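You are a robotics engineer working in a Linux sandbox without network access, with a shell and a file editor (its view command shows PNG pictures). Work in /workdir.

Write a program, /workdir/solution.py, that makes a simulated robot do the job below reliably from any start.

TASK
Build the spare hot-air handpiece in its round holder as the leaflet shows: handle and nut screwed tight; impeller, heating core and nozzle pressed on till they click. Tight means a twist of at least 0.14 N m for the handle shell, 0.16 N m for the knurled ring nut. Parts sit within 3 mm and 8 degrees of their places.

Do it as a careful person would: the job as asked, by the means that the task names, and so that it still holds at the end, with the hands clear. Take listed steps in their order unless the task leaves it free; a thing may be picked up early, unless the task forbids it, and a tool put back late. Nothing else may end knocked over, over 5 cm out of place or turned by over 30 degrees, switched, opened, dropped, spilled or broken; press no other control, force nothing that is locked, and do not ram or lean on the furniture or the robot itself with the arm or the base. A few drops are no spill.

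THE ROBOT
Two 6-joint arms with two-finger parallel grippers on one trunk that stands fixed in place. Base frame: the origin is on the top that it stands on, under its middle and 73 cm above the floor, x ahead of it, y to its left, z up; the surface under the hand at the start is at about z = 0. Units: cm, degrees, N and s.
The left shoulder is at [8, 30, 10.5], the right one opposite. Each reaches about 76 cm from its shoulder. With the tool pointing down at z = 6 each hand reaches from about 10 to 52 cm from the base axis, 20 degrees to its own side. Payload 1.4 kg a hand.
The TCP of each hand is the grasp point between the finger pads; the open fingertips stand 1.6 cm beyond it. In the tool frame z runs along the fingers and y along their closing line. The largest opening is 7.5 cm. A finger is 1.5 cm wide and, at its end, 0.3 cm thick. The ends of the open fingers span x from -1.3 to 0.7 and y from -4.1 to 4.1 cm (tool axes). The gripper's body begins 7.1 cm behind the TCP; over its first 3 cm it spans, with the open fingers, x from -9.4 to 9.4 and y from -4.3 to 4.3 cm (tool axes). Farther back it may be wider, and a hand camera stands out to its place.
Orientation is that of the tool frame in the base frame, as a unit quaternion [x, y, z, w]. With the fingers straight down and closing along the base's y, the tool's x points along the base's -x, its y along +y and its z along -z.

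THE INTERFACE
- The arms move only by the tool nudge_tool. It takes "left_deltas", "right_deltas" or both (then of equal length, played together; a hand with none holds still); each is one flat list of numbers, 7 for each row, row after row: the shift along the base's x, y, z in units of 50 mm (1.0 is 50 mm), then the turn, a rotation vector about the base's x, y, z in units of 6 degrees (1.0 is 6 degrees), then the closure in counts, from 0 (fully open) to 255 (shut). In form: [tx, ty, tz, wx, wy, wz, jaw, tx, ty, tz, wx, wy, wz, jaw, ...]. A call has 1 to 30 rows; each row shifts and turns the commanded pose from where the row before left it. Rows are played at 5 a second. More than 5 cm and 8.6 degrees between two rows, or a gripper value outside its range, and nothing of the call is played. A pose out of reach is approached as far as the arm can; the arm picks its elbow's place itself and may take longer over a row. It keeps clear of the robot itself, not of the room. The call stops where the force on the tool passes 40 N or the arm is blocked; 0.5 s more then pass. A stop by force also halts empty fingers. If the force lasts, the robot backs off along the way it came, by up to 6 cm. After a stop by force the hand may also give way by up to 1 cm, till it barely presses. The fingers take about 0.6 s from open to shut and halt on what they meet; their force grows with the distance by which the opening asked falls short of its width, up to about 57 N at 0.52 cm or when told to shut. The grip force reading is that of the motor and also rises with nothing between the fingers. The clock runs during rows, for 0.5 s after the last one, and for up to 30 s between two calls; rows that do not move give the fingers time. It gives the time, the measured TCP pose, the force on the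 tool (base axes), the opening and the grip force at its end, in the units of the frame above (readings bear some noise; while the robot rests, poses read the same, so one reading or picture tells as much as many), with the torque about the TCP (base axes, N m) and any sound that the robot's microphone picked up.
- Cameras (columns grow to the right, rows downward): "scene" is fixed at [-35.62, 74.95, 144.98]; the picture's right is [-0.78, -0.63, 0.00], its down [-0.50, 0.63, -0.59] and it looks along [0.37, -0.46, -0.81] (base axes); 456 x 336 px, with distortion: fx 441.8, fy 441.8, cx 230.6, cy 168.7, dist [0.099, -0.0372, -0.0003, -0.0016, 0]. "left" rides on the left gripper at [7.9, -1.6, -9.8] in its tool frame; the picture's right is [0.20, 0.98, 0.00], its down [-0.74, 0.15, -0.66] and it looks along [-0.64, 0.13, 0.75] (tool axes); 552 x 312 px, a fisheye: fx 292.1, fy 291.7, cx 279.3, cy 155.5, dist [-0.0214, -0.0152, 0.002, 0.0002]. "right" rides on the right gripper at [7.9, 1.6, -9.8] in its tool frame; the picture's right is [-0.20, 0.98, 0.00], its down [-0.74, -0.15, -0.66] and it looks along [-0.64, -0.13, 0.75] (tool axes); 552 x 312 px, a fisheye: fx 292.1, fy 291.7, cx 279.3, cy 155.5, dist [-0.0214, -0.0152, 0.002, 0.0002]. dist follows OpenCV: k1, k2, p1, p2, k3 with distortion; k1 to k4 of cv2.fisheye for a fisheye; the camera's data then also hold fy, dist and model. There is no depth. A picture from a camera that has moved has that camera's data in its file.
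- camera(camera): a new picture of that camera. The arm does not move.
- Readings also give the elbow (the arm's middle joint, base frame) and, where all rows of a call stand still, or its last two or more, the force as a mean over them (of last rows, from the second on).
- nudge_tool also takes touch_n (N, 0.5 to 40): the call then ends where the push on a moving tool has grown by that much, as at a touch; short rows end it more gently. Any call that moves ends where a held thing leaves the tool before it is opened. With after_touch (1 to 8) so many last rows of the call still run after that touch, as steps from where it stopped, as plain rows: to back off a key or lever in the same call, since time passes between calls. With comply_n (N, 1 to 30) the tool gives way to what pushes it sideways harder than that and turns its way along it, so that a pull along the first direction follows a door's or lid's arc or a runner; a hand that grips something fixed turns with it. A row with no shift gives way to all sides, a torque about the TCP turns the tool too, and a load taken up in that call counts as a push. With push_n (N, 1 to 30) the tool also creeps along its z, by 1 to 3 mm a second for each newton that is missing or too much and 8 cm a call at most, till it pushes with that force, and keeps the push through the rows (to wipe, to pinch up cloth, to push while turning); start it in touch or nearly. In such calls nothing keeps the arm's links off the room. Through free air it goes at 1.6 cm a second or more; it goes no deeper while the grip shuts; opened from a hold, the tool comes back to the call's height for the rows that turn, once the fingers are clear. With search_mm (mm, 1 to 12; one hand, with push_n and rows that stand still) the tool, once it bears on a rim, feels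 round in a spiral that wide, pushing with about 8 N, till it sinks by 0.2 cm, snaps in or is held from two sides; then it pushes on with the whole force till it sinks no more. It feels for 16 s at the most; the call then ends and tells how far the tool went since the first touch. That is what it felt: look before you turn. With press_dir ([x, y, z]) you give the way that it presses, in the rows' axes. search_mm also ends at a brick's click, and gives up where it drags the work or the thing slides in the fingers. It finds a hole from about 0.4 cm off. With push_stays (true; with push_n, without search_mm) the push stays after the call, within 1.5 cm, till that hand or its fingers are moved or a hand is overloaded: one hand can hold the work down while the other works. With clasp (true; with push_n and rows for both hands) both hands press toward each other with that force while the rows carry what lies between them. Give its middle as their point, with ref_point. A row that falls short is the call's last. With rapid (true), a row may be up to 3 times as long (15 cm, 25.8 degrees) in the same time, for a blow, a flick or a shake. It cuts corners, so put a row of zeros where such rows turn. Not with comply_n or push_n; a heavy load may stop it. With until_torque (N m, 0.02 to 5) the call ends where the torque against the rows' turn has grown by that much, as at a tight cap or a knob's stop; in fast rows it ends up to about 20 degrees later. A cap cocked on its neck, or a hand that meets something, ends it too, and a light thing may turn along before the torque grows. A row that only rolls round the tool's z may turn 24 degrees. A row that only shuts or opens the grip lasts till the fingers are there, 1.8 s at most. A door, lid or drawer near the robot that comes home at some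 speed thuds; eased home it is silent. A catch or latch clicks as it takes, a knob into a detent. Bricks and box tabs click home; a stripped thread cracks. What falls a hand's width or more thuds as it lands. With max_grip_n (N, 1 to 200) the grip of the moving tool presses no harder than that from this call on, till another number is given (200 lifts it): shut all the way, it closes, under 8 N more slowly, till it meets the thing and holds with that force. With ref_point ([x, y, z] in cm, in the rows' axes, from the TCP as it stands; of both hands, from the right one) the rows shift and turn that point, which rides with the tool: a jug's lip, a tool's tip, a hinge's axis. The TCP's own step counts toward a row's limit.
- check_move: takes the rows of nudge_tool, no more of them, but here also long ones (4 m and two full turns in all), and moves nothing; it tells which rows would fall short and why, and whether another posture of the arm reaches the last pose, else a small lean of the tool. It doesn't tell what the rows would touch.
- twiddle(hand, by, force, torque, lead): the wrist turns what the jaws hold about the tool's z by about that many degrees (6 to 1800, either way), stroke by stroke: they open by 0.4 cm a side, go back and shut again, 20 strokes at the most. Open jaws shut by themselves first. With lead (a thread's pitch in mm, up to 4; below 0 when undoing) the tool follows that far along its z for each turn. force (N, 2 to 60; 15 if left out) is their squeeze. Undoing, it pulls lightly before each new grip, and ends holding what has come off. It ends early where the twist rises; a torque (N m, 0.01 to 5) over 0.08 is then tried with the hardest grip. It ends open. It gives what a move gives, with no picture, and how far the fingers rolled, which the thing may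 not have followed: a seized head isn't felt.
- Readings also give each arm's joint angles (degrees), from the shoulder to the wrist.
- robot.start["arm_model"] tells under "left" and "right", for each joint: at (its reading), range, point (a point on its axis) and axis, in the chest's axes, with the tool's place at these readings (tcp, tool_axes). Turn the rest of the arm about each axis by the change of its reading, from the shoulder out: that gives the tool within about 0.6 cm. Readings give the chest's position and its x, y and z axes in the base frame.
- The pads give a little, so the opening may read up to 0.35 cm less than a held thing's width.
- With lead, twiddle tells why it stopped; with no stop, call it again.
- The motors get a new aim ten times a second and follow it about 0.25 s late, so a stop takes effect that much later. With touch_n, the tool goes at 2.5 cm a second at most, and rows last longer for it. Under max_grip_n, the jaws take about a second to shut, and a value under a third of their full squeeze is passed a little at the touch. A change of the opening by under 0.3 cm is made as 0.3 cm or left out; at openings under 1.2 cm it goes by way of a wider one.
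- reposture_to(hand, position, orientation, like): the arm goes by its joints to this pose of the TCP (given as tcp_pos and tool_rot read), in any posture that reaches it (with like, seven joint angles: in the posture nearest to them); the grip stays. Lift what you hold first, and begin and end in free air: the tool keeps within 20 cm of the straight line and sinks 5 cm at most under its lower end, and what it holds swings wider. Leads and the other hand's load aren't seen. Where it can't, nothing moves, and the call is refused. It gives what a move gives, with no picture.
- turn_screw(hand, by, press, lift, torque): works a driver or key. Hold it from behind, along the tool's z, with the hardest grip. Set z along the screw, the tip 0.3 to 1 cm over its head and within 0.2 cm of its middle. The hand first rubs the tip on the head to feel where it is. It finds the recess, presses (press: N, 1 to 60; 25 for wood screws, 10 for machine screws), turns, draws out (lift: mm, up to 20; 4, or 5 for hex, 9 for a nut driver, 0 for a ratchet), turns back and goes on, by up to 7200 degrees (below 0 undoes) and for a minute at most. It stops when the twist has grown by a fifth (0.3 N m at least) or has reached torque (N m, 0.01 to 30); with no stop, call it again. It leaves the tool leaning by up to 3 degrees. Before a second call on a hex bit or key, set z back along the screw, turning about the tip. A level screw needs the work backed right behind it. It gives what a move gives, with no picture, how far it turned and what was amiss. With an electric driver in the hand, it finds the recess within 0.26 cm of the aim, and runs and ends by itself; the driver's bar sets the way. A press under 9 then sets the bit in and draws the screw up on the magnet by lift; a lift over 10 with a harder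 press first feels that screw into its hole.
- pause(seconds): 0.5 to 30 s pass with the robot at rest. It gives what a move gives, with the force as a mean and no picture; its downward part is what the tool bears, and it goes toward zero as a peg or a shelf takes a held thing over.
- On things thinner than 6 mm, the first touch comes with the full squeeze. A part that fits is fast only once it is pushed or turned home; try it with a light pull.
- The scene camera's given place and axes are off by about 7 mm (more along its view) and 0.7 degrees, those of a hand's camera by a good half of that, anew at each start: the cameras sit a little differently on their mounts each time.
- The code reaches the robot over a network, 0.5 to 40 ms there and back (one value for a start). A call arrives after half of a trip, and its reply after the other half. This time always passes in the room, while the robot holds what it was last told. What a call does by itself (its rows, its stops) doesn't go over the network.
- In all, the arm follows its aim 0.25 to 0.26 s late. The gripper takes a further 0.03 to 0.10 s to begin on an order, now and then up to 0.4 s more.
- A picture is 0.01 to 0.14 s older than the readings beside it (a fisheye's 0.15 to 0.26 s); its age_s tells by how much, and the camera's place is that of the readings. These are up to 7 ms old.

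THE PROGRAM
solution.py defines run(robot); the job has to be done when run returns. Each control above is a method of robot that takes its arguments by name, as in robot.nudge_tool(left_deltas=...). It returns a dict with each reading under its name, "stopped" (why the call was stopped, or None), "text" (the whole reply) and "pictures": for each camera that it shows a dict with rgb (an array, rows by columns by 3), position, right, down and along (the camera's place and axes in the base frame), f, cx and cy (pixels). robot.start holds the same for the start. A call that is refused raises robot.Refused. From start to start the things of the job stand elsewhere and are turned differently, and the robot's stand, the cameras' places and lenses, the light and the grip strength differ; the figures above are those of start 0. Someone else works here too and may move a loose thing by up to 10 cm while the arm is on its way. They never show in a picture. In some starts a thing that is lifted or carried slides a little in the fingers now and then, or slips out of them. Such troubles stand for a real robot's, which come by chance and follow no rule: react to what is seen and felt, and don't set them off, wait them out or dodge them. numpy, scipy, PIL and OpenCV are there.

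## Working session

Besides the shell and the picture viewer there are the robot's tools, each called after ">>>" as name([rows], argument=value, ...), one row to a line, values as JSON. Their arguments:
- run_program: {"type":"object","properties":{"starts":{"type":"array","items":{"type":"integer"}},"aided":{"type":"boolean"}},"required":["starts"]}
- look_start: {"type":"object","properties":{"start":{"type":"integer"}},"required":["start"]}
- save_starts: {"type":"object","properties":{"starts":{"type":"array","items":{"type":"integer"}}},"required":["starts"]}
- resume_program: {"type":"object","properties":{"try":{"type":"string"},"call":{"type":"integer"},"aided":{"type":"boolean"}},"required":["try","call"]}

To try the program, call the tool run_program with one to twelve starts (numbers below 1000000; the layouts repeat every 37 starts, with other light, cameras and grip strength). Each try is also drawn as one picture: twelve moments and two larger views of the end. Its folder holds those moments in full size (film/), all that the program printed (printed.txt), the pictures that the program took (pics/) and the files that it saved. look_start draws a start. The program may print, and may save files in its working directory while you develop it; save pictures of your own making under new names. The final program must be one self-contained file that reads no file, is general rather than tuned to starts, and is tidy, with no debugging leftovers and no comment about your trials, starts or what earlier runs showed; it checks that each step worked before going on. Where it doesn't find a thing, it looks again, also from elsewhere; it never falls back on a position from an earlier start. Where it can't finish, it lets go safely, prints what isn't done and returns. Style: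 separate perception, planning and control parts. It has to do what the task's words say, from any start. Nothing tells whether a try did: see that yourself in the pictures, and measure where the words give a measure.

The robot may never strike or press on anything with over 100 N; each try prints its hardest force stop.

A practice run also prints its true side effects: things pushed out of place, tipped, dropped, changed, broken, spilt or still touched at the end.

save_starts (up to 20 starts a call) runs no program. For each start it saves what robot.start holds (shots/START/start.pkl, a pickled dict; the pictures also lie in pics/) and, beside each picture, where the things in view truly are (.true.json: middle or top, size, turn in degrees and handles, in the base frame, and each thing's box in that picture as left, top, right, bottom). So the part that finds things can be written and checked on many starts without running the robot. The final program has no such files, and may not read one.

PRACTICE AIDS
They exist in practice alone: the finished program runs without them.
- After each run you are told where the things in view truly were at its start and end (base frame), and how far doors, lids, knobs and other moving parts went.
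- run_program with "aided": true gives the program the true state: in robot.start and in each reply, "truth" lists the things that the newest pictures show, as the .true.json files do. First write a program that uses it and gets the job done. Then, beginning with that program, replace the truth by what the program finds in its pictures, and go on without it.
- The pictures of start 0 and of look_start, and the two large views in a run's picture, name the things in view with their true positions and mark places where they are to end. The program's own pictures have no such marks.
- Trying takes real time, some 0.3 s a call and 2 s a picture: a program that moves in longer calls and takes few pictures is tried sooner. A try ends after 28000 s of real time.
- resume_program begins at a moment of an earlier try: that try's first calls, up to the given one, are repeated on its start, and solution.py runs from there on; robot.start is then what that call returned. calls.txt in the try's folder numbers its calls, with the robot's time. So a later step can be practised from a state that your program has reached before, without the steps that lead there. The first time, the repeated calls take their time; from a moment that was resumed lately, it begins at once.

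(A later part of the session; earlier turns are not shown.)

```bash
cd /workdir && cat src/d_planning.py
```

```text
# ======================================================================================================================
# Planning: the leaflet's steps, grips, viewpoints and routes
# ======================================================================================================================

# Heights of a part's foot: at its mouth it begins to slide on or into its guide, at its rest it stops by itself,
# and at its seat it is home.
Step = namedtuple("Step", "name guide mouth rest seat finish")
STEPS = [
    Step("drum", "holder", 2.8, 0.8, 0.8, None),
    Step("motor", "drum", 2.3, 1.2, 1.2, None),
    Step("damper", "motor", 5.2, 2.2, 2.2, None),
    Step("impeller", "motor", 6.4, 5.42, 5.3, "click"),
    Step("handle", "drum", 4.8, 4.35, 3.85, "screw"),
    Step("sleeve", "handle", 16.05, 8.42, 8.42, None),
    Step("trim", "handle", 16.05, 13.42, 13.42, None),
    Step("core", "handle", 16.95, 16.2, 16.05, "click"),
    Step("mica", "core", 22.45, 17.05, 17.05, None),
    Step("barrel", "mica", 22.05, 16.05, 16.05, None),
    Step("insulator", "barrel", 23.45, 16.3, 16.3, None),
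    Step("nut", "barrel", 23.45, 15.45, 14.97, "screw"),
    Step("guard", "barrel", 23.45, 17.68, 17.68, None),
    Step("nozzle", "barrel", 23.45, 23.2, 22.27, "click"),
]
# The stretch of each part's height where the pads may take it.
WALLS = {"drum": (0, 3.15), "motor": (0, 3.95), "damper": (0, 2.8), "impeller": (0, 1.4), "handle": (4.8, 12.1),
         "sleeve": (0, 5), "trim": (0, 1.2), "core": (1.1, 6.3), "mica": (0, 5), "barrel": (0.3, 7.4),
         "insulator": (0, 0.8), "nut": (0, 2.45), "guard": (0, 3.2), "nozzle": (0, 1.35)}
SKEWS, ROLLS = np.array([0, 16, -16, 32, -32, 46, -46]) * DEG, np.array([0, 7.5]) * DEG
JOINT_ROOM, FINGER_ROOM, RELEASE_ROOM, BACK_OFF, HOVER = 4 * DEG, 0.8, 0.35, 5.0, 1.0
LONGEST_LEVER, REGRIP_COST, RELAY_COST = 14, 9, 8

# An arm, its grip, how it comes at the part, and where it brings it. early is None for a relay on the bench,
# else how far above its rest on the stack the part is let go.
Transfer = namedtuple("Transfer", "cost side grip skew gap goal early")


def width_of(name):
    return 2 * SHAPES[name].radius_at(np.mean(WALLS[name]) - 0.1, np.mean(WALLS[name]) + 0.1)


def open_gap(name, room=FINGER_ROOM):
    return min(width_of(name) + 2 * room, OPEN_GAP)


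class World:
    """All that the arms must keep clear of: the bench, the fixtures, the loose parts and what is built so far."""

    def __init__(self):
        self.loose, self.built, self.fixtures = {}, {}, []
        self.mishaps = []  # the arms and tool poses with which the present step has gone wrong

    @property
    def bodies(self):
        return list(self.built.values()) + list(self.loose.values())

    @property
    def top(self):
        return max(body.at(body.shape.height)[2] for body in self.built.values())

    def build(self, step, height):
        """Notes that the step's part is on the stack with its foot at this height."""
        guide = self.built[step.guide]
        body = Body(step.name, make_pose(np.r_[guide.foot[:2], height], self.built["holder"].pose[:3, :3]))
        self.built[step.name] = body.expect([0.03, 0.03, 0.04], 0.25 * DEG, 2 * DEG if step.name == "drum" else 1e-3, parent=guide)
        return body

    def distance(self, points, without=(), horizon=3.0):
        """How far points are from the nearest thing; beyond the horizon, things are not looked for."""
        flat = points.reshape(-1, 3)
        columns, distance = flat.T.copy(), np.minimum(flat[:, 2], horizon)
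        low, high = columns.min(1) - horizon, columns.max(1) + horizon
        for thing in [body for body in self.bodies if body.name not in without] + self.fixtures:
            first, last = thing.bounds
            if (first < high).all() and (last > low).all():
                near = np.flatnonzero((columns[1] > first[1] - horizon) & (columns[1] < last[1] + horizon))
                for i in (0, 2):
                    near = near[np.abs(columns[i, near] - (first[i] + last[i]) / 2) < (last[i] - first[i]) / 2 + horizon]
                distance[near] = np.minimum(distance[near], thing.distance(flat[near]))
        return distance.reshape(points.shape[:-1])


class Skin:
    """Points on a hand, in tool axes, in patches; each patch needs a least room."""

    def __init__(self, side, gap):
        pieces = [(to_world(frame, hull.skin), need) for frame in finger_frames(gap)
                  for hull, need in ((FINGER_TIP, 0.12), (FINGER_ROOT, 0.3))]
        pieces += [(hull.skin, 0.7) for hull in (HAND_BODY, HAND_WRIST, CAMERA_STALK, CAMERA_HEAD[side])]
        patches = []
        while pieces:
            points, need = pieces.pop()
            if len(points) > 16:
                pieces += [(half, need) for half in np.array_split(points[points[:, np.ptp(points, axis=0).argmax()].argsort()], 2)]
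            else:
                spans = np.linalg.norm(points[:, None] - points, axis=2).max(1)
                patches.append((np.resize(points, (16, 3)), need, points[spans.argmin()], spans.min()))
        self.points, self.needs, self.middles, self.radii = (np.array(column) for column in zip(*patches))

    def room(self, world, tools, least, enough, without=()):
        """The room at each patch for many tool poses: exact between least and enough, if no other patch has less."""
        apart = world.distance(to_world(tools, self.middles), without, (self.radii + enough).max())
        unsure = (apart - self.radii < enough) & (apart >= least).all(1, keepdims=True)
        pose, patch = np.nonzero(unsure)
        if len(pose):
            apart[unsure] = world.distance(to_world(tools[pose], self.points[patch]), without, np.max(enough)).min(1)
        return np.minimum(apart, enough)


@functools.lru_cache(None)
def hand_skin(side, gap):
    return Skin(side, gap)


def hand_spheres(tools, side):
    y = CAMERA_MOUNT[side][1, 3]
    return to_world(tools, np.array([(-4.4, 0, -18), (-4.4, 0, -13), (8, y, -10.6), (3, 0, -11), (-1, 0, 0)] + [
        (x, s * y, z) for x, y, z in ((-1.5, 2.8, -8), (-7, 2.8, -8), (-2, 3, -3.5), (0, 2, 0)) for s in (1, -1)]))


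def arm_spheres(calibration, q):
    frames = calibration.frames(q)
    return np.concatenate([link_spheres(frames), hand_spheres(frames[..., 6, :, :], calibration.side)], -2)


def arms_apart(spheres, other):
    """The room between an arm (many postures) and the spheres of the other arm."""
    squares = (spheres ** 2).sum(-1)[..., None] + (other ** 2).sum(-1) - 2 * spheres @ other.T
    return np.sqrt(np.maximum(squares.min((-1, -2)), 0)) - 2 * LINK_RADIUS


# The robot keeps its hands out of these rounded boxes: the arms' footings and the trunk.
GUARDED = [(Block(make_pose((x, y, 0)), half), rounding) for y in (30, -30)
           for x, half, rounding in ((6.2, (1.1, 8.4, 4.3), 2.2), (4.8, (1.4, 2.8, 5.8), 3.4))]
GUARDED.append((Block(make_pose(), (0, 0, 8.5)), 4.0))
UPPER_ARM_RADIUS, BODY_DOUBT = 4.1, 0.6


@functools.lru_cache(None)
def guarded_hand(side, gap):
    """Points on a hand, and the room that the robot keeps round each of them toward its own body."""
    pieces = [(to_world(frame, points), 0.8) for frame in finger_frames(gap) for points in (FINGER_TIP.corners, FINGER_ROOT.skin[::3])]
    pieces += [(HAND_BODY.skin[::2], 0), (HAND_WRIST.skin[::2], -1.1), (CAMERA_HEAD[side].corners, -0.4)]
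    return np.vstack([points for points, _ in pieces]), np.concatenate([np.full(len(points), room) for points, room in pieces])


def body_room(calibration, q, gap):
    """How much nearer the hand could come to the robot's own body before the robot, going by its readings, holds it back."""
    frames, (skin, kept) = calibration.chain.frames(q), guarded_hand(calibration.side, round(gap))
    room = np.full(len(q), 3.0)
    near = hand_spheres(frames[:, 6], calibration.side)[..., 0].min(1) < 20
    points, (shoulder, elbow) = to_world(frames[near, 6], skin), np.moveaxis(frames[near, 1:3, None, :3, 3], 1, 0)
    along = np.clip(((points - shoulder) * unit(elbow - shoulder)).sum(2, keepdims=True), 0, None)
    apart = np.linalg.norm(points - shoulder - along * unit(elbow - shoulder), axis=2) - UPPER_ARM_RADIUS
    for block, rounding in GUARDED:
        close = (np.abs(points[..., 1] - block.pose[1, 3]) < block.half[1] + rounding + 4) & (points[..., 0] < 14)
        apart[close] = np.minimum(apart[close], block.distance(points[close]) - rounding)
    room[near] = np.minimum((apart - kept).min(1), 3.0)
    return room


def posture_cost(calibration, tools, gap=OPEN_GAP):
    """What it costs to hold these tool poses: infinite out of reach, little with all joints far from their ends."""
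    q = calibration.solve(tools)
    room = np.minimum(calibration.chain.room(q), 78 * DEG - np.abs(q[:, 4]))
    near = np.full(len(q), -np.inf)
    near[room > JOINT_ROOM] = body_room(calibration, q[room > JOINT_ROOM], gap)
    cost = (np.maximum(16 * DEG - room, 0) / (8 * DEG)) ** 2 + (q[:, 4] / (50 * DEG)) ** 2 + (q[:, 5] / (140 * DEG)) ** 2
    return np.where(near > -BODY_DOUBT, cost + 2.5 * np.maximum(1.8 - near, 0) ** 2, np.inf)


def press_cost(calibration, tools):
    """What it costs to press straight down in these poses: infinite where the wrist would give way too far."""
    chain, q = calibration.chain, calibration.solve(tools)
    levers = chain.levers(q, EZ)
    at_wrist = np.linalg.norm(levers[..., 3:], axis=-1)
    possible = (chain.room(q + 26 * levers / chain.STIFFNESS) > DEG) & (at_wrist < LONGEST_LEVER)
    return np.where(possible, 15 * chain.softness(q, EZ), np.inf)


def crowding_cost(world, side, tools, gap, without):
    """What it costs to have the hand at these poses: infinite in touch with something, nothing in the open."""
    skin = hand_skin(side, round(gap, 1))
    ratio = (skin.room(world, tools, skin.needs, 3 * skin.needs, without) / skin.needs).min(1)
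    return np.where(ratio >= 1, 0.6 * (3 - ratio) ** 2, np.inf)


def backed_off(tools, distance):
    return shifted(tools, -distance * tools[..., :3, 2])


def on_finger(points, margin):
    """Whether points (tool axes), seen along the closing line, lie within the fingers' outline grown by margin."""
    x, z = points[..., 0], points[..., 2]
    return (z < 1.56 + margin) & (x < 0.58 + margin) & (x > -0.67 - 0.855 * (1.55 - z) - 1.3 * margin)


@functools.lru_cache(None)
def grips_of(name):
    """Tool poses in the part's frame that pinch its wall, and their costs: less for a longer line of contact."""
    shape, (low, high) = Shape(PROFILES[name]), WALLS[name]
    wall = np.arange(low + 0.025, high, 0.05)[:, None] * EZ
    wider = [(x * np.sqrt(r * r - width_of(name) ** 2 / 4), 0, h) for h in np.arange(0, shape.height, 0.1)
             for r in [shape.radius_at(h - 0.05, h + 0.05)] if r > width_of(name) / 2 + 0.15 for x in (-1, 0, 1)]
    heights = np.arange(high - 0.6, max(low - 1.0, -0.1), -0.4 if high - low < 4.5 else -0.8)
    pitches, depths = np.r_[0:91:10, 105, 120, 140], np.linspace(0.5, 1.25, 2 if high - low > 1.3 else 4)
    hand = hand_skin("left", round(open_gap(name), 1))
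    grips, costs = [], []
    for pitch, height, depth in itertools.product(np.unique([pitches, -pitches]), heights, depths):
        grip = make_pose(rotation=about(1, -pitch * DEG) @ TOOL_DOWN) @ make_pose(-depth * EZ)
        grip = shifted(grip, (height - to_world(grip, FINGER_TIP.corners[:2])[:, 2].min()) * EZ)
        lines = [to_local(grip, wall + error * EX) for error in (-0.15, 0.15)]
        contact = 0.05 * min((on_finger(line, 0) & (line[:, 2] > -1)).sum() for line in lines)
        clear = not (wider and on_finger(to_local(grip, np.array(wider)), 0.3).any())
        if contact >= 0.3 and clear and (shape.distance(to_world(grip, hand.points)).T > 1.3 * hand.needs).all():
            grips.append(grip)
            costs.append(3 * max(1.5 - contact, 0) ** 2 + 0.3 * abs(pitch) / 90)
    return np.array(grips), np.array(costs)


@functools.lru_cache(None)
def clear_grips(name):
    """For each grip and spin, whether the hand keeps clear of what stands out from the part."""
    block, tools = SHAPES[name].block, SPINS @ grips_of(name)[0][:, None]
    if block is None:
        return np.ones(tools.shape[:2], bool)
    points = np.vstack([hand_skin("left", round(gap, 1)).points.reshape(-1, 3) for gap in (width_of(name), open_gap(name))])
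    return np.array([block.distance(to_world(row, points)).min(1) > 0.7 for row in tools])


def mishap_cost(world, side, tools):
    """What it costs to try again what has gone wrong."""
    return sum(6 * np.exp(-(((tools - tool) * (1.7, 1.7, 1.7, 0.3)) ** 2).sum((-1, -2)))
               for arm, tool in world.mishaps if arm == side)


def path_cost(world, calibration, mask, stations, without=()):
    """The cost of passing these (tool poses, opening) stations, for the entries of the mask; no opening: reach only."""
    posture, crowding = np.where(mask, 0.0, np.inf), np.zeros(mask.shape)
    for tools, gap in stations:
        left = np.isfinite(posture + crowding)
        posture[left] = np.maximum(posture[left], posture_cost(calibration, tools[left], stations[0][1]))
        left = np.isfinite(posture + crowding)
        if gap is not None and left.any():
            crowding[left] = np.maximum(crowding[left], crowding_cost(world, calibration.side, tools[left], gap, without))
    return posture + crowding + mishap_cost(world, calibration.side, stations[0][0])


def bench_costs(world, calibration, name, tools, gap, mask=True):
    """The cost of taking a part from the bench, or setting it down, at each of these tool poses."""
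    mask = mask & (tools[..., 2, 2] < -0.5) & (np.abs(tools[..., 2, 1]) < 0.3)
    stations = [(tools, gap), (backed_off(tools, 2), gap), (backed_off(tools, BACK_OFF), gap), (shifted(tools, 4 * EZ), None)]
    return path_cost(world, calibration, mask, stations, [name]) + 6 * tools[..., 2, 1] ** 2


def skewed(tools, skew):
    """Tool poses turned about the upright through their fingertips. Closing there turns a lying part into the grip."""
    tips = backed_off(tools, -0.8)[..., :3, 3]
    return make_pose(tips, about(2, skew)) @ make_pose(-tips) @ tools


def pick_costs(world, calibration, body, mask):
    """For each grip and spin, the cost of taking a part from the bench, and the (skew, roll, opening) to come at it with."""
    name, lying = body.name, abs(body.axis[2]) < 0.6
    ways, costs = [], []
    for skew, roll, room in itertools.product(SKEWS if lying else [0], ROLLS if lying else [0], (FINGER_ROOM, 0.5)):
        gap = min(open_gap(name, room) / np.cos(skew) + 2.5 * abs(np.tan(skew)), OPEN_GAP)
        extra = 12 * (skew != 0) + 20 * abs(skew) + 3 * (roll != 0) + 12 * (FINGER_ROOM - room)
        tools = skewed(body.pose @ make_pose(rotation=about(2, roll)) @ SPINS @ grips_of(name)[0][:, None], skew)
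        costs.append(extra + bench_costs(world, calibration, name, tools, gap, mask & (np.min(costs or [np.inf], 0) > extra + 2)))
        ways.append((skew, roll, gap))
< truncated lines 273-369 >
...return {side: self.by_heading("put", side) + taken + RELAY_COST for side in ahead}


class Transfers:
    """The search for a loose part's next move."""

    def __init__(self, world, calibrations, name):
        self.world, self.calibrations, self.name = world, calibrations, name
        self.grips, self.grip_costs = grips_of(name)
        self.clear = clear_grips(name)
        self.picks = {side: pick_costs(world, calibration, world.loose[name], self.clear)
                      for side, calibration in calibrations.items()}
        self.ahead = dict.fromkeys(calibrations, np.inf)
        self.best = Transfer(np.inf, *[None] * 6)

    def consider(self, side, costs, goal, early=None):
        """Takes in the costs, by grip, spin and heading, of what may follow a pick; goal gives the part's pose for them."""
        picks, ways = self.picks[side]
        self.ahead[side] = np.minimum(self.ahead[side], costs.min(2) + self.grip_costs[:, None])
        total = (picks + self.grip_costs[:, None])[..., None] + costs
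        grip, spin, end = np.unravel_index(total.argmin(), total.shape)
        if total[grip, spin, end] < self.best.cost:
            skew, roll, gap = ways[grip, spin]
            spun = make_pose(rotation=about(2, roll)) @ SPINS[spin]
            self.best = Transfer(total[grip, spin, end], side, spun @ self.grips[grip], skew, gap,
                                 goal(grip, spin, end) @ inverse(spun), None if early is None else early[grip, end])

    def consider_stack(self, step, within_reach):
        """Considers the grips that can, or those that cannot, be had on the part as it lies."""
        for side, calibration in self.calibrations.items():
            grips = np.isfinite(self.picks[side][0]).any(1) == within_reach
            places, early = place_costs(self.world, calibration, step, grips[:, None] & self.clear)
            self.consider(side, np.where(np.eye(len(SPINS)) + (self.name != "drum"), places[:, None], np.inf),
                          lambda grip, spin, end: rest_pose(self.world, step) @ SPINS[end], early)

    def consider_relays(self, relays):
        for relay, onward in [(relay, relay.onward(self.ahead)) for relay in relays]:
            for side, costs in onward.items():
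                self.consider(side, costs, relay.pose)

    def relays(self, lying):
        return [Relay(self.world, self.calibrations, self.name, spot, lying) for spot in free_spots(self.world, self.name)]

    def to_stack(self, step):
        """The move to the stack, or to the first of up to two relays that open a way there."""
        self.consider_stack(step, True)
        if self.best.cost > RELAY_COST + 7:
            self.consider_stack(step, False)
            relays = self.relays(False)
            self.consider_relays(relays)
            if self.best.cost > 2 * RELAY_COST + 7:
                self.consider_relays(relays + self.relays(True))
        return self.best

    def aside(self):
        """The move to any free spot."""
        self.ahead = dict.fromkeys(self.ahead, np.zeros((len(self.grips), len(SPINS))))
        self.consider_relays(self.relays(abs(self.world.loose[self.name].axis[2]) < 0.6))
        return self.best


def plan_set_down(world, calibration, name, grip):
    """Poses, best first, in which a part that is held with this grip can be set down on the bench."""
    tilts = np.r_[0, 15 * DEG, 30 * DEG, lying_tilt(name)]
    rests = np.array([SPINS[::2, None] @ resting(name, tilt) @ SPINS for tilt in tilts])
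    poses = make_pose(np.reshape(free_spots(world, name, 6), (-1, 1, 1, 1, 3))) @ rests
    costs = bench_costs(world, calibration, name, poses @ grip, open_gap(name)) + np.array([0, 8, 16, 5])[:, None, None]
    return poses[np.isfinite(costs)][np.argsort(costs[np.isfinite(costs)])]


def world_at(world, step):
    """The world as it will be when the turn of a later step has come."""
    later = World()
    later.fixtures, later.built, later.loose = world.fixtures, dict(world.built), dict(world.loose)
    for earlier in STEPS[:STEPS.index(step)]:
        later.loose.pop(earlier.name, None)
        later.build(earlier, earlier.seat)
    return later


def plan_strokes(world, calibrations, body):
    """How to screw a part on: the cost, the arm, and its tool poses in the part's frame from a stroke's start to its end."""
    grips, grip_costs = grips_of(body.name)
    tools, gap, plans = body.pose @ SPINS @ grips[:, None], open_gap(body.name, 0.55), []
    for side, calibration in calibrations.items():
        stations = [(shifted(tools, -0.3 * EZ), gap), (backed_off(tools, 2), gap), (backed_off(tools, BACK_OFF), gap)]
        costs = path_cost(world, calibration, tools[..., 2, 2] < -0.2, stations, [body.name])
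        for count in range(3, 10):
            spans = (np.arange(len(SPINS))[:, None] - np.arange(count)) % len(SPINS)
            rolls = np.abs(np.diff(calibration.solve(tools)[..., 5][:, spans], axis=2)).max(2)
            total = np.where(rolls < 1, costs[:, spans].mean(2) + grip_costs[:, None] + 24 / count, np.inf)
            grip, first = np.unravel_index(total.argmin(), total.shape)
            plans.append((total[grip, first], side, SPINS[spans[first]] @ grips[grip]))
    return min(plans, key=lambda plan: plan[0])


def plan_press(world, calibrations, body):
    """How to press a part home with a stiff arm: the cost, the arm, and its tool pose in the part's frame."""
    grips, grip_costs = grips_of(body.name)
    tools, gap, plans = body.pose @ SPINS @ grips[:, None], open_gap(body.name, 0.55), []
    for side, calibration in calibrations.items():
        stations = [(shifted(tools, -0.2 * EZ), gap), (backed_off(tools, 2), gap), (backed_off(tools, 3.5), gap)]
        costs = path_cost(world, calibration, tools[..., 2, 2] < -0.2, stations, [body.name])
        total = costs + grip_costs[:, None] + press_cost(calibration, tools)
        grip, spin = np.unravel_index(total.argmin(), total.shape)
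        plans.append((total[grip, spin], side, SPINS[spin] @ grips[grip]))
    return min(plans, key=lambda plan: plan[0])


def viewpoints(calibration, target, distances, elevations):
    """Reachable tool poses whose camera has the target in the clear part of its picture, with their costs."""
    aims = about(0, np.array([-9, -9, -9, -17]) * DEG) @ about(1, np.array([0, -22, 22, 0]) * DEG)
    bearing, elevation, roll = box_corners(np.arange(24) * 15, elevations, np.arange(18) * 20).T * DEG
    toward = about(2, bearing) @ about(1, np.pi / 2 + elevation) @ about(2, roll)
    cameras = make_pose(target - np.reshape(distances, (-1, 1, 1, 1)) * toward[:, None, :, 2], toward[:, None] @ aims)
    tools = cameras.reshape(-1, 4, 4) @ inverse(calibration.mount)
    cost = posture_cost(calibration, tools) + 0.2 * (np.arange(len(tools)) % len(aims) > 0)
    return tools[np.isfinite(cost)], cost[np.isfinite(cost)]


def room_for(world, calibration, q, gap, other, load=None):
    """The room round an arm in these postures: from the things, from the other arm's spheres, and round its load."""
    frames = calibration.frames(q)
    tools, links = frames[:, 6], link_spheres(frames)
    room = hand_skin(calibration.side, round(gap, 1)).room(world, tools, 0, 3.5).min(1)
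    room = np.minimum(room, world.distance(links[:, 5:], horizon=7).min(1) - LINK_RADIUS + 1)
    if load is not None:
        room = np.minimum(room, world.distance(to_world(tools, load), horizon=3.5).min(1))
    room = np.minimum(room, body_room(calibration, q, gap) + 2.0)
    return np.minimum(room, arms_apart(np.concatenate([links, hand_spheres(tools, calibration.side)], 1), other) - 1.8)


JOINT_LEVERS = np.array([40, 35, 30, 24, 20, 13.0])


def way(a, b):
    return np.linalg.norm((b - a) * JOINT_LEVERS, axis=-1)


def between(a, b, spacing):
    return a + (b - a) * np.linspace(0, 1, int(way(a, b) / spacing) + 2)[:, None]


def via_postures(calibration, start, goal, count, generator):
    """Postures that a route may pass: its ends and blends of them, raised, drawn in or backed off."""
    share = generator.choice([0.0, 1.0, 0.25, 0.5, 0.75], (count, 1), p=[0.29, 0.29, 0.14, 0.14, 0.14])
    tools = calibration.tool(start + share * (goal - start))
    outward = unit((tools[:, :3, 3] - calibration.chain.base) * (1, 1, 0))
    size, up, out, back, lean = generator.uniform((0.1, -3, -20, 0, -0.4), (1, 22, 6, 10, 0.8), (count, 5)).T[..., None]
    shift = up * EZ + out * outward - back * tools[:, :3, 2] + generator.normal(0, 5, (count, 1)) * np.cross(EZ, outward)
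    q = calibration.solve(make_pose(tools[:, :3, 3] + size * shift, turn(size * lean * np.cross(outward, EZ)) @ tools[:, :3, :3]))
    return q[(calibration.chain.room(q) > JOINT_ROOM) & (np.abs(q[:, 4]) < 75 * DEG)]


def plan_route(room, calibration, start, goal, barred):
    """Corners, in joint angles, of a free route that shuns the barred postures; near its ends it may be as close to
    things as the ends are."""
    ends, generator = np.array([start, goal]), np.random.default_rng(0)
    end_room = np.minimum(room(ends) - 0.25, 2.0)

    def free(q):
        shuns = np.all([way(q, posture) > min(*way(ends, posture), 9) - 0.05 for posture in barred], 0)
        return shuns & (room(q) > np.minimum((end_room + 0.12 * way(q[:, None], ends)).min(1), margin))

    def open_way(a, b):
        return free(between(a, b, 1.5)).all()

    def grow(tree, via):
        branches = tree[:1] + sorted(tree[1:], key=lambda branch: way(branch[-1], via))[:2]
        grown = next(([branch + [via]] for branch in branches if open_way(branch[-1], via)), [])
        tree += grown
        return grown

    trees = [[[start]], [[goal]]]
    for count, margin in ((150, 2.5), (300, 2.0), (600, 1.3)):
        if open_way(start, goal):
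            return ends
        vias = via_postures(calibration, start, goal, count, generator)
        for via in sorted(vias[free(vias)], key=lambda q: way(start, q) + way(q, goal)):
            reached = grow(trees[0], via) + grow(trees[1], via)
            if len(reached) == 2:
                rest, corners = reached[0][1:] + reached[1][-2::-1], [start]
                while rest:
                    last = next(i for i in reversed(range(len(rest))) if i == 0 or open_way(corners[-1], rest[i]))
                    corners, rest = corners + [rest[last]], rest[last + 1:]
                return np.array(corners)
    return None


FROM_THE_SIDE, FROM_ABOVE = ((17, 21, 26, 31, 37), (5, 18, 32, 46)), ((30, 36, 42), (48, 62, 78))


def rings(centre, radius, heights):
    """Points on level rings at these heights above a place."""
    return (centre + radius * heading(np.arange(6) * np.pi / 3) + np.reshape(heights, (-1, 1, 1)) * EZ).reshape(-1, 3)


def hidden_share(calibration, tools, gap, points, hands):
    """For each tool pose, the share of the points that the camera's own hand, or one of the other hands, hides."""
    eyes = np.repeat((tools @ calibration.mount)[:, :3, 3], len(points), 0)
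    hidden = hand_hides(np.eye(4), gap, calibration.mount[:3, 3], to_world(inverse(tools), points).reshape(-1, 3), 0.2)
    for tool, opening, side in hands:
        hidden |= hand_hides(tool, opening, eyes, np.tile(points, (len(tools), 1)), 0.1, side)
    return hidden.reshape(len(tools), len(points)).mean(1)


def plan_view(world, calibration, q_now, gap, points, others, ranges, across=(), hands=()):
    """A few postures, best first, from which an arm's camera sees the points, at one of the (distances, elevations).

    others are spheres to keep clear of, across are directions that the line of sight should be square to,
    and hands are the (tool, opening, side) of hands that may hide the points.
    """
    target = points.mean(0)
    tools, cost = viewpoints(calibration, target, *ranges)
    sight, q = target - (tools @ calibration.mount)[:, :3, 3], calibration.solve(tools)
    cost = cost + np.linalg.norm(sight, axis=1) / 7 + way(q_now, q) / 100
    cost = cost + 7 * ((unit(sight) @ unit(np.reshape(across, (-1, 3))).T) ** 2).sum(1)
    lines = target - unit(sight)[:, None] * np.arange(5, 17, 1.5)[:, None]
    cost, total = cost + 6 * (world.distance(lines).min(1) < 0.7), np.full(len(cost), np.inf)
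    for chunk in np.array_split(np.argsort(cost), len(cost) // 400 + 1):
        if (total < cost[chunk].min()).sum() > 12:
            break
        chunk = chunk[room_for(world, calibration, q[chunk], gap, others) > 3.2]
        total[chunk] = cost[chunk] + 9 * hidden_share(calibration, tools[chunk], gap, points, hands)
    postures = []
    while len(postures) < 4 and np.isfinite(total.min()):
        postures.append(q[total.argmin()])
        total[way(postures[-1], q) < 12] = np.inf
    return np.reshape(postures, (-1, 6))


def parking(calibration):
    """Postures for an arm that is not needed: drawn in, high, and turned outward a little or more."""
    outward = np.sign(calibration.chain.base[1]) * np.array([20, 50, 80]) * DEG
    return calibration.solve(make_pose(calibration.chain.base + 21 * heading(outward) + 20 * EZ,
                                       about(2, outward) @ about(1, -22 * DEG) @ TOOL_DOWN))


# The first look round, for the left arm: each pass has the base joint's stations and the other five joints (degrees).
PASSES = [((70, 35, 0, -35, -68), (-7, 6, -12, 0, 0)),
          ((-48, -20, 8, 36, 64, 92), (-20, 34, -19, -44, 72)),
          ((50, 25, 0, -25, -50, -74), (-3, 18, -21, 47, -85))]
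BENCH = np.array([(0, -52), (66, 74)])
ROBOT_BLOCKS = [Block(make_pose((0, 0, 7)), (3.5, 3.5, 7))] + [
    Block(make_pose((5.5, y, half[2])), half) for y in (30, -30) for half in ((3.5, 10, 0.6), (3.5, 3.5, 4))]


def keep_out(y, half_width, height, back):
    """Blocks over a stretch of the bench where things of this height may stand anywhere, and a leaflet along its back."""
    return [Block(make_pose((40, y, 0)), (36, half_width, height)),
            Block(make_pose((back, y, 0), about(1, LEAFLET_LEAN)) @ make_pose((10, 0, 15)), (10, half_width, 15))]


def neighbours(world):
    """Blocks over the neighbours' places, which begin on both sides of the parts."""
    x, y, _ = world.built["holder"].foot
    edges = [(sign, max([sign * y + 47] + [sign * body.middle[1] + 8 for body in world.bodies])) for sign in (1, -1)]
    return [block for sign, edge in edges for block in keep_out(sign * (edge + 40), 40, 7.5, x + 6)]


def sweep(side):
    """The postures from which an arm first looks at the bench."""
    mirror = np.array([-1, 1, 1, 1, -1, -1]) if side == "right" else 1
    return np.array([(station, *joints) for stations, joints in PASSES for station in stations]) * mirror * DEG


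def raised(calibration, tool):
    """A pose straight above a tool that points down, high enough to be over any part, and leaning so that it is in reach."""
    outward = unit((tool[:3, 3] - calibration.chain.base) * (1, 1, 0))
    return nudged(tool, np.r_[max(19 - tool[2, 3], 0) * EZ - 3 * outward, 22 * DEG * np.cross(outward, EZ)])
```

```bash
cd /workdir && cat src/e_control.py; cat dev/aid.py | head -150
```

```text
# ======================================================================================================================
# Control: the arms, and the job done with them
# ======================================================================================================================

class Setback(Exception):
    """A move or a step did not turn out as planned."""


class NoWay(Setback):
    """There is no free route."""


class Moved(Setback):
    """A part is not where it was last seen."""


TROUBLES = (Setback, ValueError, IndexError, cv2.error)  # the latter come of pictures or postures that give nothing to work on


class Arm:
    """One arm: its newest readings, and moves that aim at true poses."""

    BACKLASH = np.array([0.12, 0, 0, 0.05, 0.04, 0]) * DEG
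    HELD_BACK = "the robot held it back"

    def __init__(self, rig, side):
        self.rig, self.side = rig, side
        chain = Chain(rig.robot.start["arm_model"][side], np.array([0, 0, rig.robot.start["chest position"][2]]))
        self.chain, self.calibration = chain, Calibration(chain, side)
        self.motors, self.command, self.free_lead, self.slack = None, None, None, np.zeros(6)
        self.jaw, self.opening = 0.0, OPEN_GAP
        self.held, self.grip, self.engaged = None, None, False  # engaged: the fingers are round a part, or on their way there

    def read(self, reply):
        rotation = Rotation.from_quat(reply[self.side + "_tool_rot"]).as_matrix()
        self.reading = make_pose(reply[self.side + "_tcp_pos"], rotation)
        self.passes(self.chain.solve(self.reading))
        self.gap = reply[self.side + "_finger_gap"]
        self.force, self.torque = (np.array(reply[self.side + key]) for key in ("_contact_force", "_wrist_torque"))

    def passes(self, motors):
        """The joints trail their motors by the backlash, on the side that they came from."""
        if self.motors is not None:
            self.slack = np.clip(self.slack - (motors - self.motors), -self.BACKLASH, self.BACKLASH)
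        self.motors = motors

    @property
    def q(self):
        return self.motors + self.slack

    @property
    def tool(self):
        return self.calibration.tool(self.q)

    @property
    def lead(self):
        """How far the command is ahead of the motors: the joints are springs, so this is what pushes."""
        return self.command - self.motors

    @property
    def load(self):
        """The pose of the held part."""
        return self.tool @ inverse(self.grip)

    @property
    def slipped(self):
        return self.held is not None and self.gap < width_of(self.held.name) - 0.6

    @property
    def push(self):
        """The force with which the fingertips press down, counted from the last tare."""
        return (self.lead - self.free_lead) @ self.chain.levers(self.motors, EZ) / self.chain.softness(self.motors, EZ)

    def tare(self):
        self.free_lead = self.lead

    def lead_for(self, push):
        """The further lead that makes the fingertips press straight down with this force."""
        return push * self.chain.levers(self.motors, EZ) / self.chain.STIFFNESS

    def relax(self):
        """Takes off whatever push has built up since the last tare."""
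        count = int(np.linalg.norm((self.lead - self.free_lead) * JOINT_LEVERS) / 1.5) + 1
        self.play([self.motors] * count, rests=1, lead=self.free_lead)

    def play(self, postures, rests=0, lead=None, **options):
        """Plays one row for each posture, then so many rows at rest. The lead stays, or changes evenly to a new one."""
        leads = np.linspace(self.lead, self.lead if lead is None else lead, len(postures) + 1)
        commands = np.vstack([self.command, np.reshape(postures, (-1, 6)) + leads[1:]])
        commands = np.vstack([commands] + [commands[-1]] * rests)
        poses = self.chain.tool(commands)
        twists = [twist_between(a, b) for a, b in zip(poses, poses[1:])]
        for first in range(0, len(twists), 30):
            rows = [float(x) for twist in twists[first:first + 30] for x in (*twist[:3] / 5, *twist[3:] / (6 * DEG), self.jaw)]
            for posture in postures[first:first + 30][:-1]:
                self.passes(posture)
            reply = self.rig.call("nudge_tool", **{self.side + "_deltas": rows}, **options)
            self.command = self.motors if reply["stopped"] else commands[min(first + 30, len(twists))]
            if "out of reach" in reply["text"] and not reply["stopped"]:
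                self.command = self.motors + leads[-1]
                return {**reply, "stopped": self.HELD_BACK}
            if self.slipped:
                raise Setback(f"the {self.held.name} slipped out of the {self.side} hand")
            if reply["stopped"]:
                break
        return reply

    def follow(self, corners, speed=1.0):
        """Moves through these postures in free air, starting and ending gently. Gives one that the robot bars, or None."""
        dense = np.vstack([between(a, b, 0.3) for a, b in zip([self.motors] + list(corners[1:-1]), corners[1:])])
        tools = self.chain.tool(dense)
        turns = np.linalg.norm(tools[1:, :3, :3] - tools[:-1, :3, :3], axis=(1, 2)) / np.sqrt(2)
        steps = np.maximum(np.linalg.norm(np.diff(tools[:, :3, 3], axis=0), axis=1) / 4.0, turns / (7.5 * DEG))
        length = np.r_[0, np.cumsum(steps + 1e-6)] / speed
        count = int(length[-1]) + 3
        pace = np.minimum(np.minimum(np.arange(count), np.arange(count)[::-1]) + 1, 3)
        stations = np.cumsum(pace) / pace.sum() * length[-1]
        reply = self.play(np.stack([np.interp(stations, length, joint) for joint in dense.T], 1))
        if reply["stopped"] == self.HELD_BACK:
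            return dense[min(way(dense, self.motors).argmin() + 12, len(dense) - 1)] if way(self.motors, dense[-1]) > 3 else None
        if reply["stopped"]:
            raise Setback(f"the {self.side} arm was stopped on its way: {reply['stopped']}")
        return None

    def trace(self, tools, **options):
        """Moves the tool through these true poses, one a row."""
        postures = self.calibration.solve(np.array(tools)) - self.calibration.solve(self.tool) + self.motors
        if self.chain.room(postures).min() < min(0.5 * DEG, self.chain.room(self.motors) - 0.5 * DEG):
            raise Setback(f"a pose is out of the {self.side} arm's reach")
        return self.play(postures, **options)

    def slide(self, tool, step=1.5, **options):
        """Moves the tool straight to a true pose, by at most step a row."""
        start = self.tool
        twist = twist_between(start, tool)
        count = int(max(np.linalg.norm(twist[:3]) / step, np.linalg.norm(twist[3:]) / (5 * DEG))) + 1
        return self.trace([nudged(start, twist * (i + 1) / count) for i in range(count)], **options)

    def circle(self, centre, angle, step=7 * DEG, **options):
        """Takes the tool round an upright axis, by at most step a row."""
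        angles = np.linspace(0, angle, int(abs(angle) / step) + 2)[1:]
        return self.trace(make_pose(centre, about(2, angles)) @ make_pose(-centre) @ self.tool, **options)

    def settle(self, tool, tolerance=0.1, point=np.zeros(3), tries=8):
        """Corrects the pose until a point (tool axes) is within the tolerance of its place; height counts half."""
        lead = self.lead
        for _ in range(tries):
            now = self.tool
            miss = (to_world(tool, point) - to_world(now, point))[0] * (1, 1, 0.5)
            if np.linalg.norm(miss) < tolerance and np.linalg.norm(twist_between(now, tool)[3:]) < 0.5 * DEG + 4 * DEG * tolerance:
                return True
            if self.slide(tool)["stopped"] or way(lead, self.lead) > 1.5:
                break
        return False

    def open_to(self, gap):
        self.opening, self.jaw = gap, float(np.clip(255 * (1 - gap / OPEN_GAP), 0, 255))
        return self.play([], rests=2)

    def shut(self, force):
        self.jaw = 255.0
        return self.play([], rests=4, max_grip_n=force)


class Rig:
    """The robot: its two arms, their cameras, and the calls that reach it."""

    def __init__(self, robot):
        self.robot, self.clicked = robot, False
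        self.arms = {side: Arm(self, side) for side in SIDES}
        for arm in self.arms.values():
            arm.read(robot.start)
            arm.command = arm.motors
            arm.tare()
        self.calibrations = {side: arm.calibration for side, arm in self.arms.items()}

    def call(self, control, **arguments):
        try:
            reply = getattr(self.robot, control)(**arguments)
        except self.robot.Refused as refusal:
            raise Setback(f"a move was refused ({refusal})") from refusal
        for arm in self.arms.values():
            arm.read(reply)
        heard = " ".join(line for line in reply["text"].splitlines() if line.startswith("heard"))
        self.clicked |= "snap" in heard or "click" in heard
        return reply

    def other(self, arm):
        return self.arms[SIDES[arm.side == SIDES[0]]]

    def picture(self, arm):
        other = self.other(arm)
        data = self.robot.camera(camera=arm.side)["pictures"][arm.side]
        return Picture(data, arm.calibration, arm.gap, arm.slack, (other.calibration, other.q, other.gap))

import pickle, time, traceback
np.set_printoptions(precision=2,suppress=True,linewidth=250)
#LIB
T0=time.time()
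LOG=open('log.txt','w')
def log(*a):
    print(*a,file=LOG,flush=True)
def fmt(x):
    if isinstance(x,np.ndarray) and x.shape==(6,): return str((x*np.r_[[10]*3,[1/DEG]*3]).round(1))
    if isinstance(x,float): return '%.2f'%x
    return str(x)
class Spy:
    def __init__(s,robot): s.r=robot; s.start=robot.start; s.Refused=robot.Refused; s.truth={}; s.n=0; s.job=None; s.last=robot.start; s.when={}; s.upd(robot.start)
    def upd(s,r):
        for t in r.get('truth') or []:
            n=SHORT.get(t['name'],t['name']); o=s.truth.get(n); s.truth[n]=t
            if s.job and o and n in SHAPES and n in s.job.world.loose:
                d=np.subtract(t['centre'],o['centre'])
                if np.linalg.norm(d)>0.35 and np.linalg.norm(s.job.world.loose[n].middle-t['centre'])>0.35+(n=='drum'): log('%d t=%.0f TRUTH-MOVED'%(s.n,s.last['t']),n,o['centre'],'->',t['centre'],'tilt',o['tilt'],t['tilt'],'last seen call',s.when.get(n))
            s.when[n]=s.n
        if r.get('truth') is not None: s.seen=[SHORT.get(t['name']) for t in r['truth']]
        elif not hasattr(s,'seen'): s.seen=[]
    def __getattr__(s,k):
        def f(**kw):
            r=getattr(s.r,k)(**kw); s.n+=1; s.upd(r)
            if k!='camera':
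                s.last=r
                extra=[l for l in r['text'].split('\n') if not l.startswith(('t:','left_','right_','chest','left joints allow','right joints allow','stops so far')) and l.strip()]
                if extra or r['stopped']: log('   [call %d t=%.0f]'%(s.n,r['t']),{a:b for a,b in kw.items() if 'deltas' not in a},'STOP' if r['stopped'] else '','|',' / '.join(extra)[:300])
            return r
        return f
def pack(p):
    return dict(rgb=cv2.imencode('.png',p.rgb)[1],focal=p.focal,centre=p.centre,lens=p.lens,q=p.q,play=p.play,gap=p.gap,side=p.calibration.side,other=p.other_arm[1:])
def snapshot(job,name,**more):
    st=dict(loose={n:b.pose for n,b in job.world.loose.items()},built={n:b.pose for n,b in job.world.built.items()},
      arms={s:(a.calibration.values,a.jaw,a.slack,a.held and a.held.name,a.grip,a.engaged,a.opening,a.q) for s,a in job.arms.items()},fix=[(f.pose,f.half) for f in job.furniture],
      missing=job.missing,done=job.done,clicked=bool(job.rig.clicked),call=job.rig.robot.n,model=job.rig.robot.start['arm_model'],chest=job.rig.robot.start['chest position'],truth=job.rig.robot.truth,**more)
    pickle.dump(st,open('s%04d_%s.pkl'%(job.rig.robot.n,name),'wb'))
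def note(self,kind,*w):
    try: note2(self,kind,*w)
    except Exception: log('note failed',traceback.format_exc())
def note2(self,kind,*w):
    spy=self.rig.robot; spy.job=self
    def tr(b):
        t=spy.truth.get(b.name)
        if t is None: return '%s z %.2f tilt %.1f'%(b.name,b.foot[2],angle_between(b.axis,EZ)/DEG)
        T=truth_pose(t); m=T[:3,3]+T[:3,2]*b.shape.height/2
        return '%s z %.2f tilt %.1f/%s err %s%s'%(b.name,b.foot[2],angle_between(b.axis,EZ)/DEG,t['tilt'],((b.middle-m)*10).round(1),' yaw %.0f'%(wrap(azimuth(b.pose[:3,0])-azimuth(T[:3,0]))/DEG) if b.name=='drum' else '')
    head='%d t=%.0f w=%.0f %s'%(spy.n,spy.last['t'],time.time()-T0,kind)
    if kind=='take':
        n,p,b,tw,worth=w; log(head,tr(b),'moved',fmt(tw),'worth %.2f'%worth)
        cv2.imwrite('v%04d_take_%s.jpg'%(spy.n,n),draw(p,[b],around=b.middle,half=b.shape.reach*1.5,size=400))
        snapshot(self,'take_'+n,pics=[pack(p)],body=(n,b.pose))
    elif kind in('gone','found'):
        b,ps=w; log(head,tr(b),b.middle)
        cv2.imwrite('v%04d_%s_%s.jpg'%(spy.n,kind,b.name),np.hstack([draw(p,[b],around=b.middle,half=b.shape.reach*2.5,size=300) for p in best_views(ps,b,4)]))
        snapshot(self,kind+'_'+b.name,pics=[pack(p) for p in ps],body=(b.name,b.pose))
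    elif kind in('measure','HEIGHT'):
        n,ps,b=w[:3]; g=w[3] if kind=='measure' else b.parent
        log(head,tr(b),'| rel',(to_local(g.pose,b.foot)*10)[:2].round(1),'sup',np.array([[o.support() if o.count else -1 for x in (b,g) for o in [Outline(p,x,[b]+list(self.world.built.values()))]] for p in ps]).ravel(),'play',(np.array([np.linalg.norm(p.play[3:]) for p in ps])/DEG).round(1),*(['exp %.2f worth %.2f'%w[3:]] if kind=='HEIGHT' else []))
        B=[b]+[x for x in self.world.built.values() if x is not b]
        cv2.imwrite('v%04d_%s_%s.jpg'%(spy.n,kind[:4],n),np.hstack([draw(p,bb,around=b.foot,half=4.5,size=360) for p in ps[:2] for bb in (B,[])]))
        snapshot(self,kind[:4]+'_'+n,pics=[pack(p) for p in ps],body=(n,b.pose))
    elif kind=='survey':
        log(head,'holder',self.world.built['holder'].foot,'missing',list(self.missing),'furniture',len(self.furniture)); log('   ',' | '.join(tr(b) for b in self.world.loose.values()))
        snapshot(self,'survey',pics=[pack(p) for p in w[0]])
    elif kind=='PLAN':
        n,p=w
        log(head,n,'cost %.1f'%p.cost,p.side,*([] if p.side is None else ['early',p.early,'skew %.0f'%(p.skew/DEG),'from',self.world.loose[n].middle.round(0),'tool',(self.world.loose[n].pose@p.grip)[:3,2],'->',(p.goal@p.grip)[:3,2],'to',p.goal[:3,3].round(0)]))
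    elif kind=='done':
        log(head,w[0].name); snapshot(self,'done_'+w[0].name)
    elif kind=='SETBACK':
        log(head,w[0],'@',[f.name for f in traceback.extract_tb(w[0].__traceback__)][1:]); snapshot(self,'setback')
    else: log(head,*[fmt(x) for x in w])
Scout.note=note
def load_state(job,st):
    job.world.loose={n:on_bench(Body(n,np.array(p)),0.25) for n,p in st['loose'].items()}
    job.world.built={}
    for n,p in st['built'].items():
        b=Body(n,np.array(p))
        if n=='holder': job.world.built[n]=on_bench(b)
        else: job.world.build([s for s in STEPS if s.name==n][0],b.foot[2])
    job.furniture=[Block(np.array(p),h) for p,h in st['fix']]; job.world.fixtures=job.furniture+neighbours(job.world)
    job.missing={n:None if p is None else np.array(p) for n,p in st['missing'].items()}; job.done=list(st['done']); job.rig.clicked=st['clicked']
    for s,(v,jaw,slack,held,grip,engaged,opening,q) in st['arms'].items():
        a=job.arms[s]; a.calibration.values=np.array(v); a.jaw=jaw; a.slack=np.array(slack); a.engaged=engaged; a.opening=opening
        if held: a.grip=np.array(grip); a.held=Body(held,a.tool@inverse(a.grip))
```

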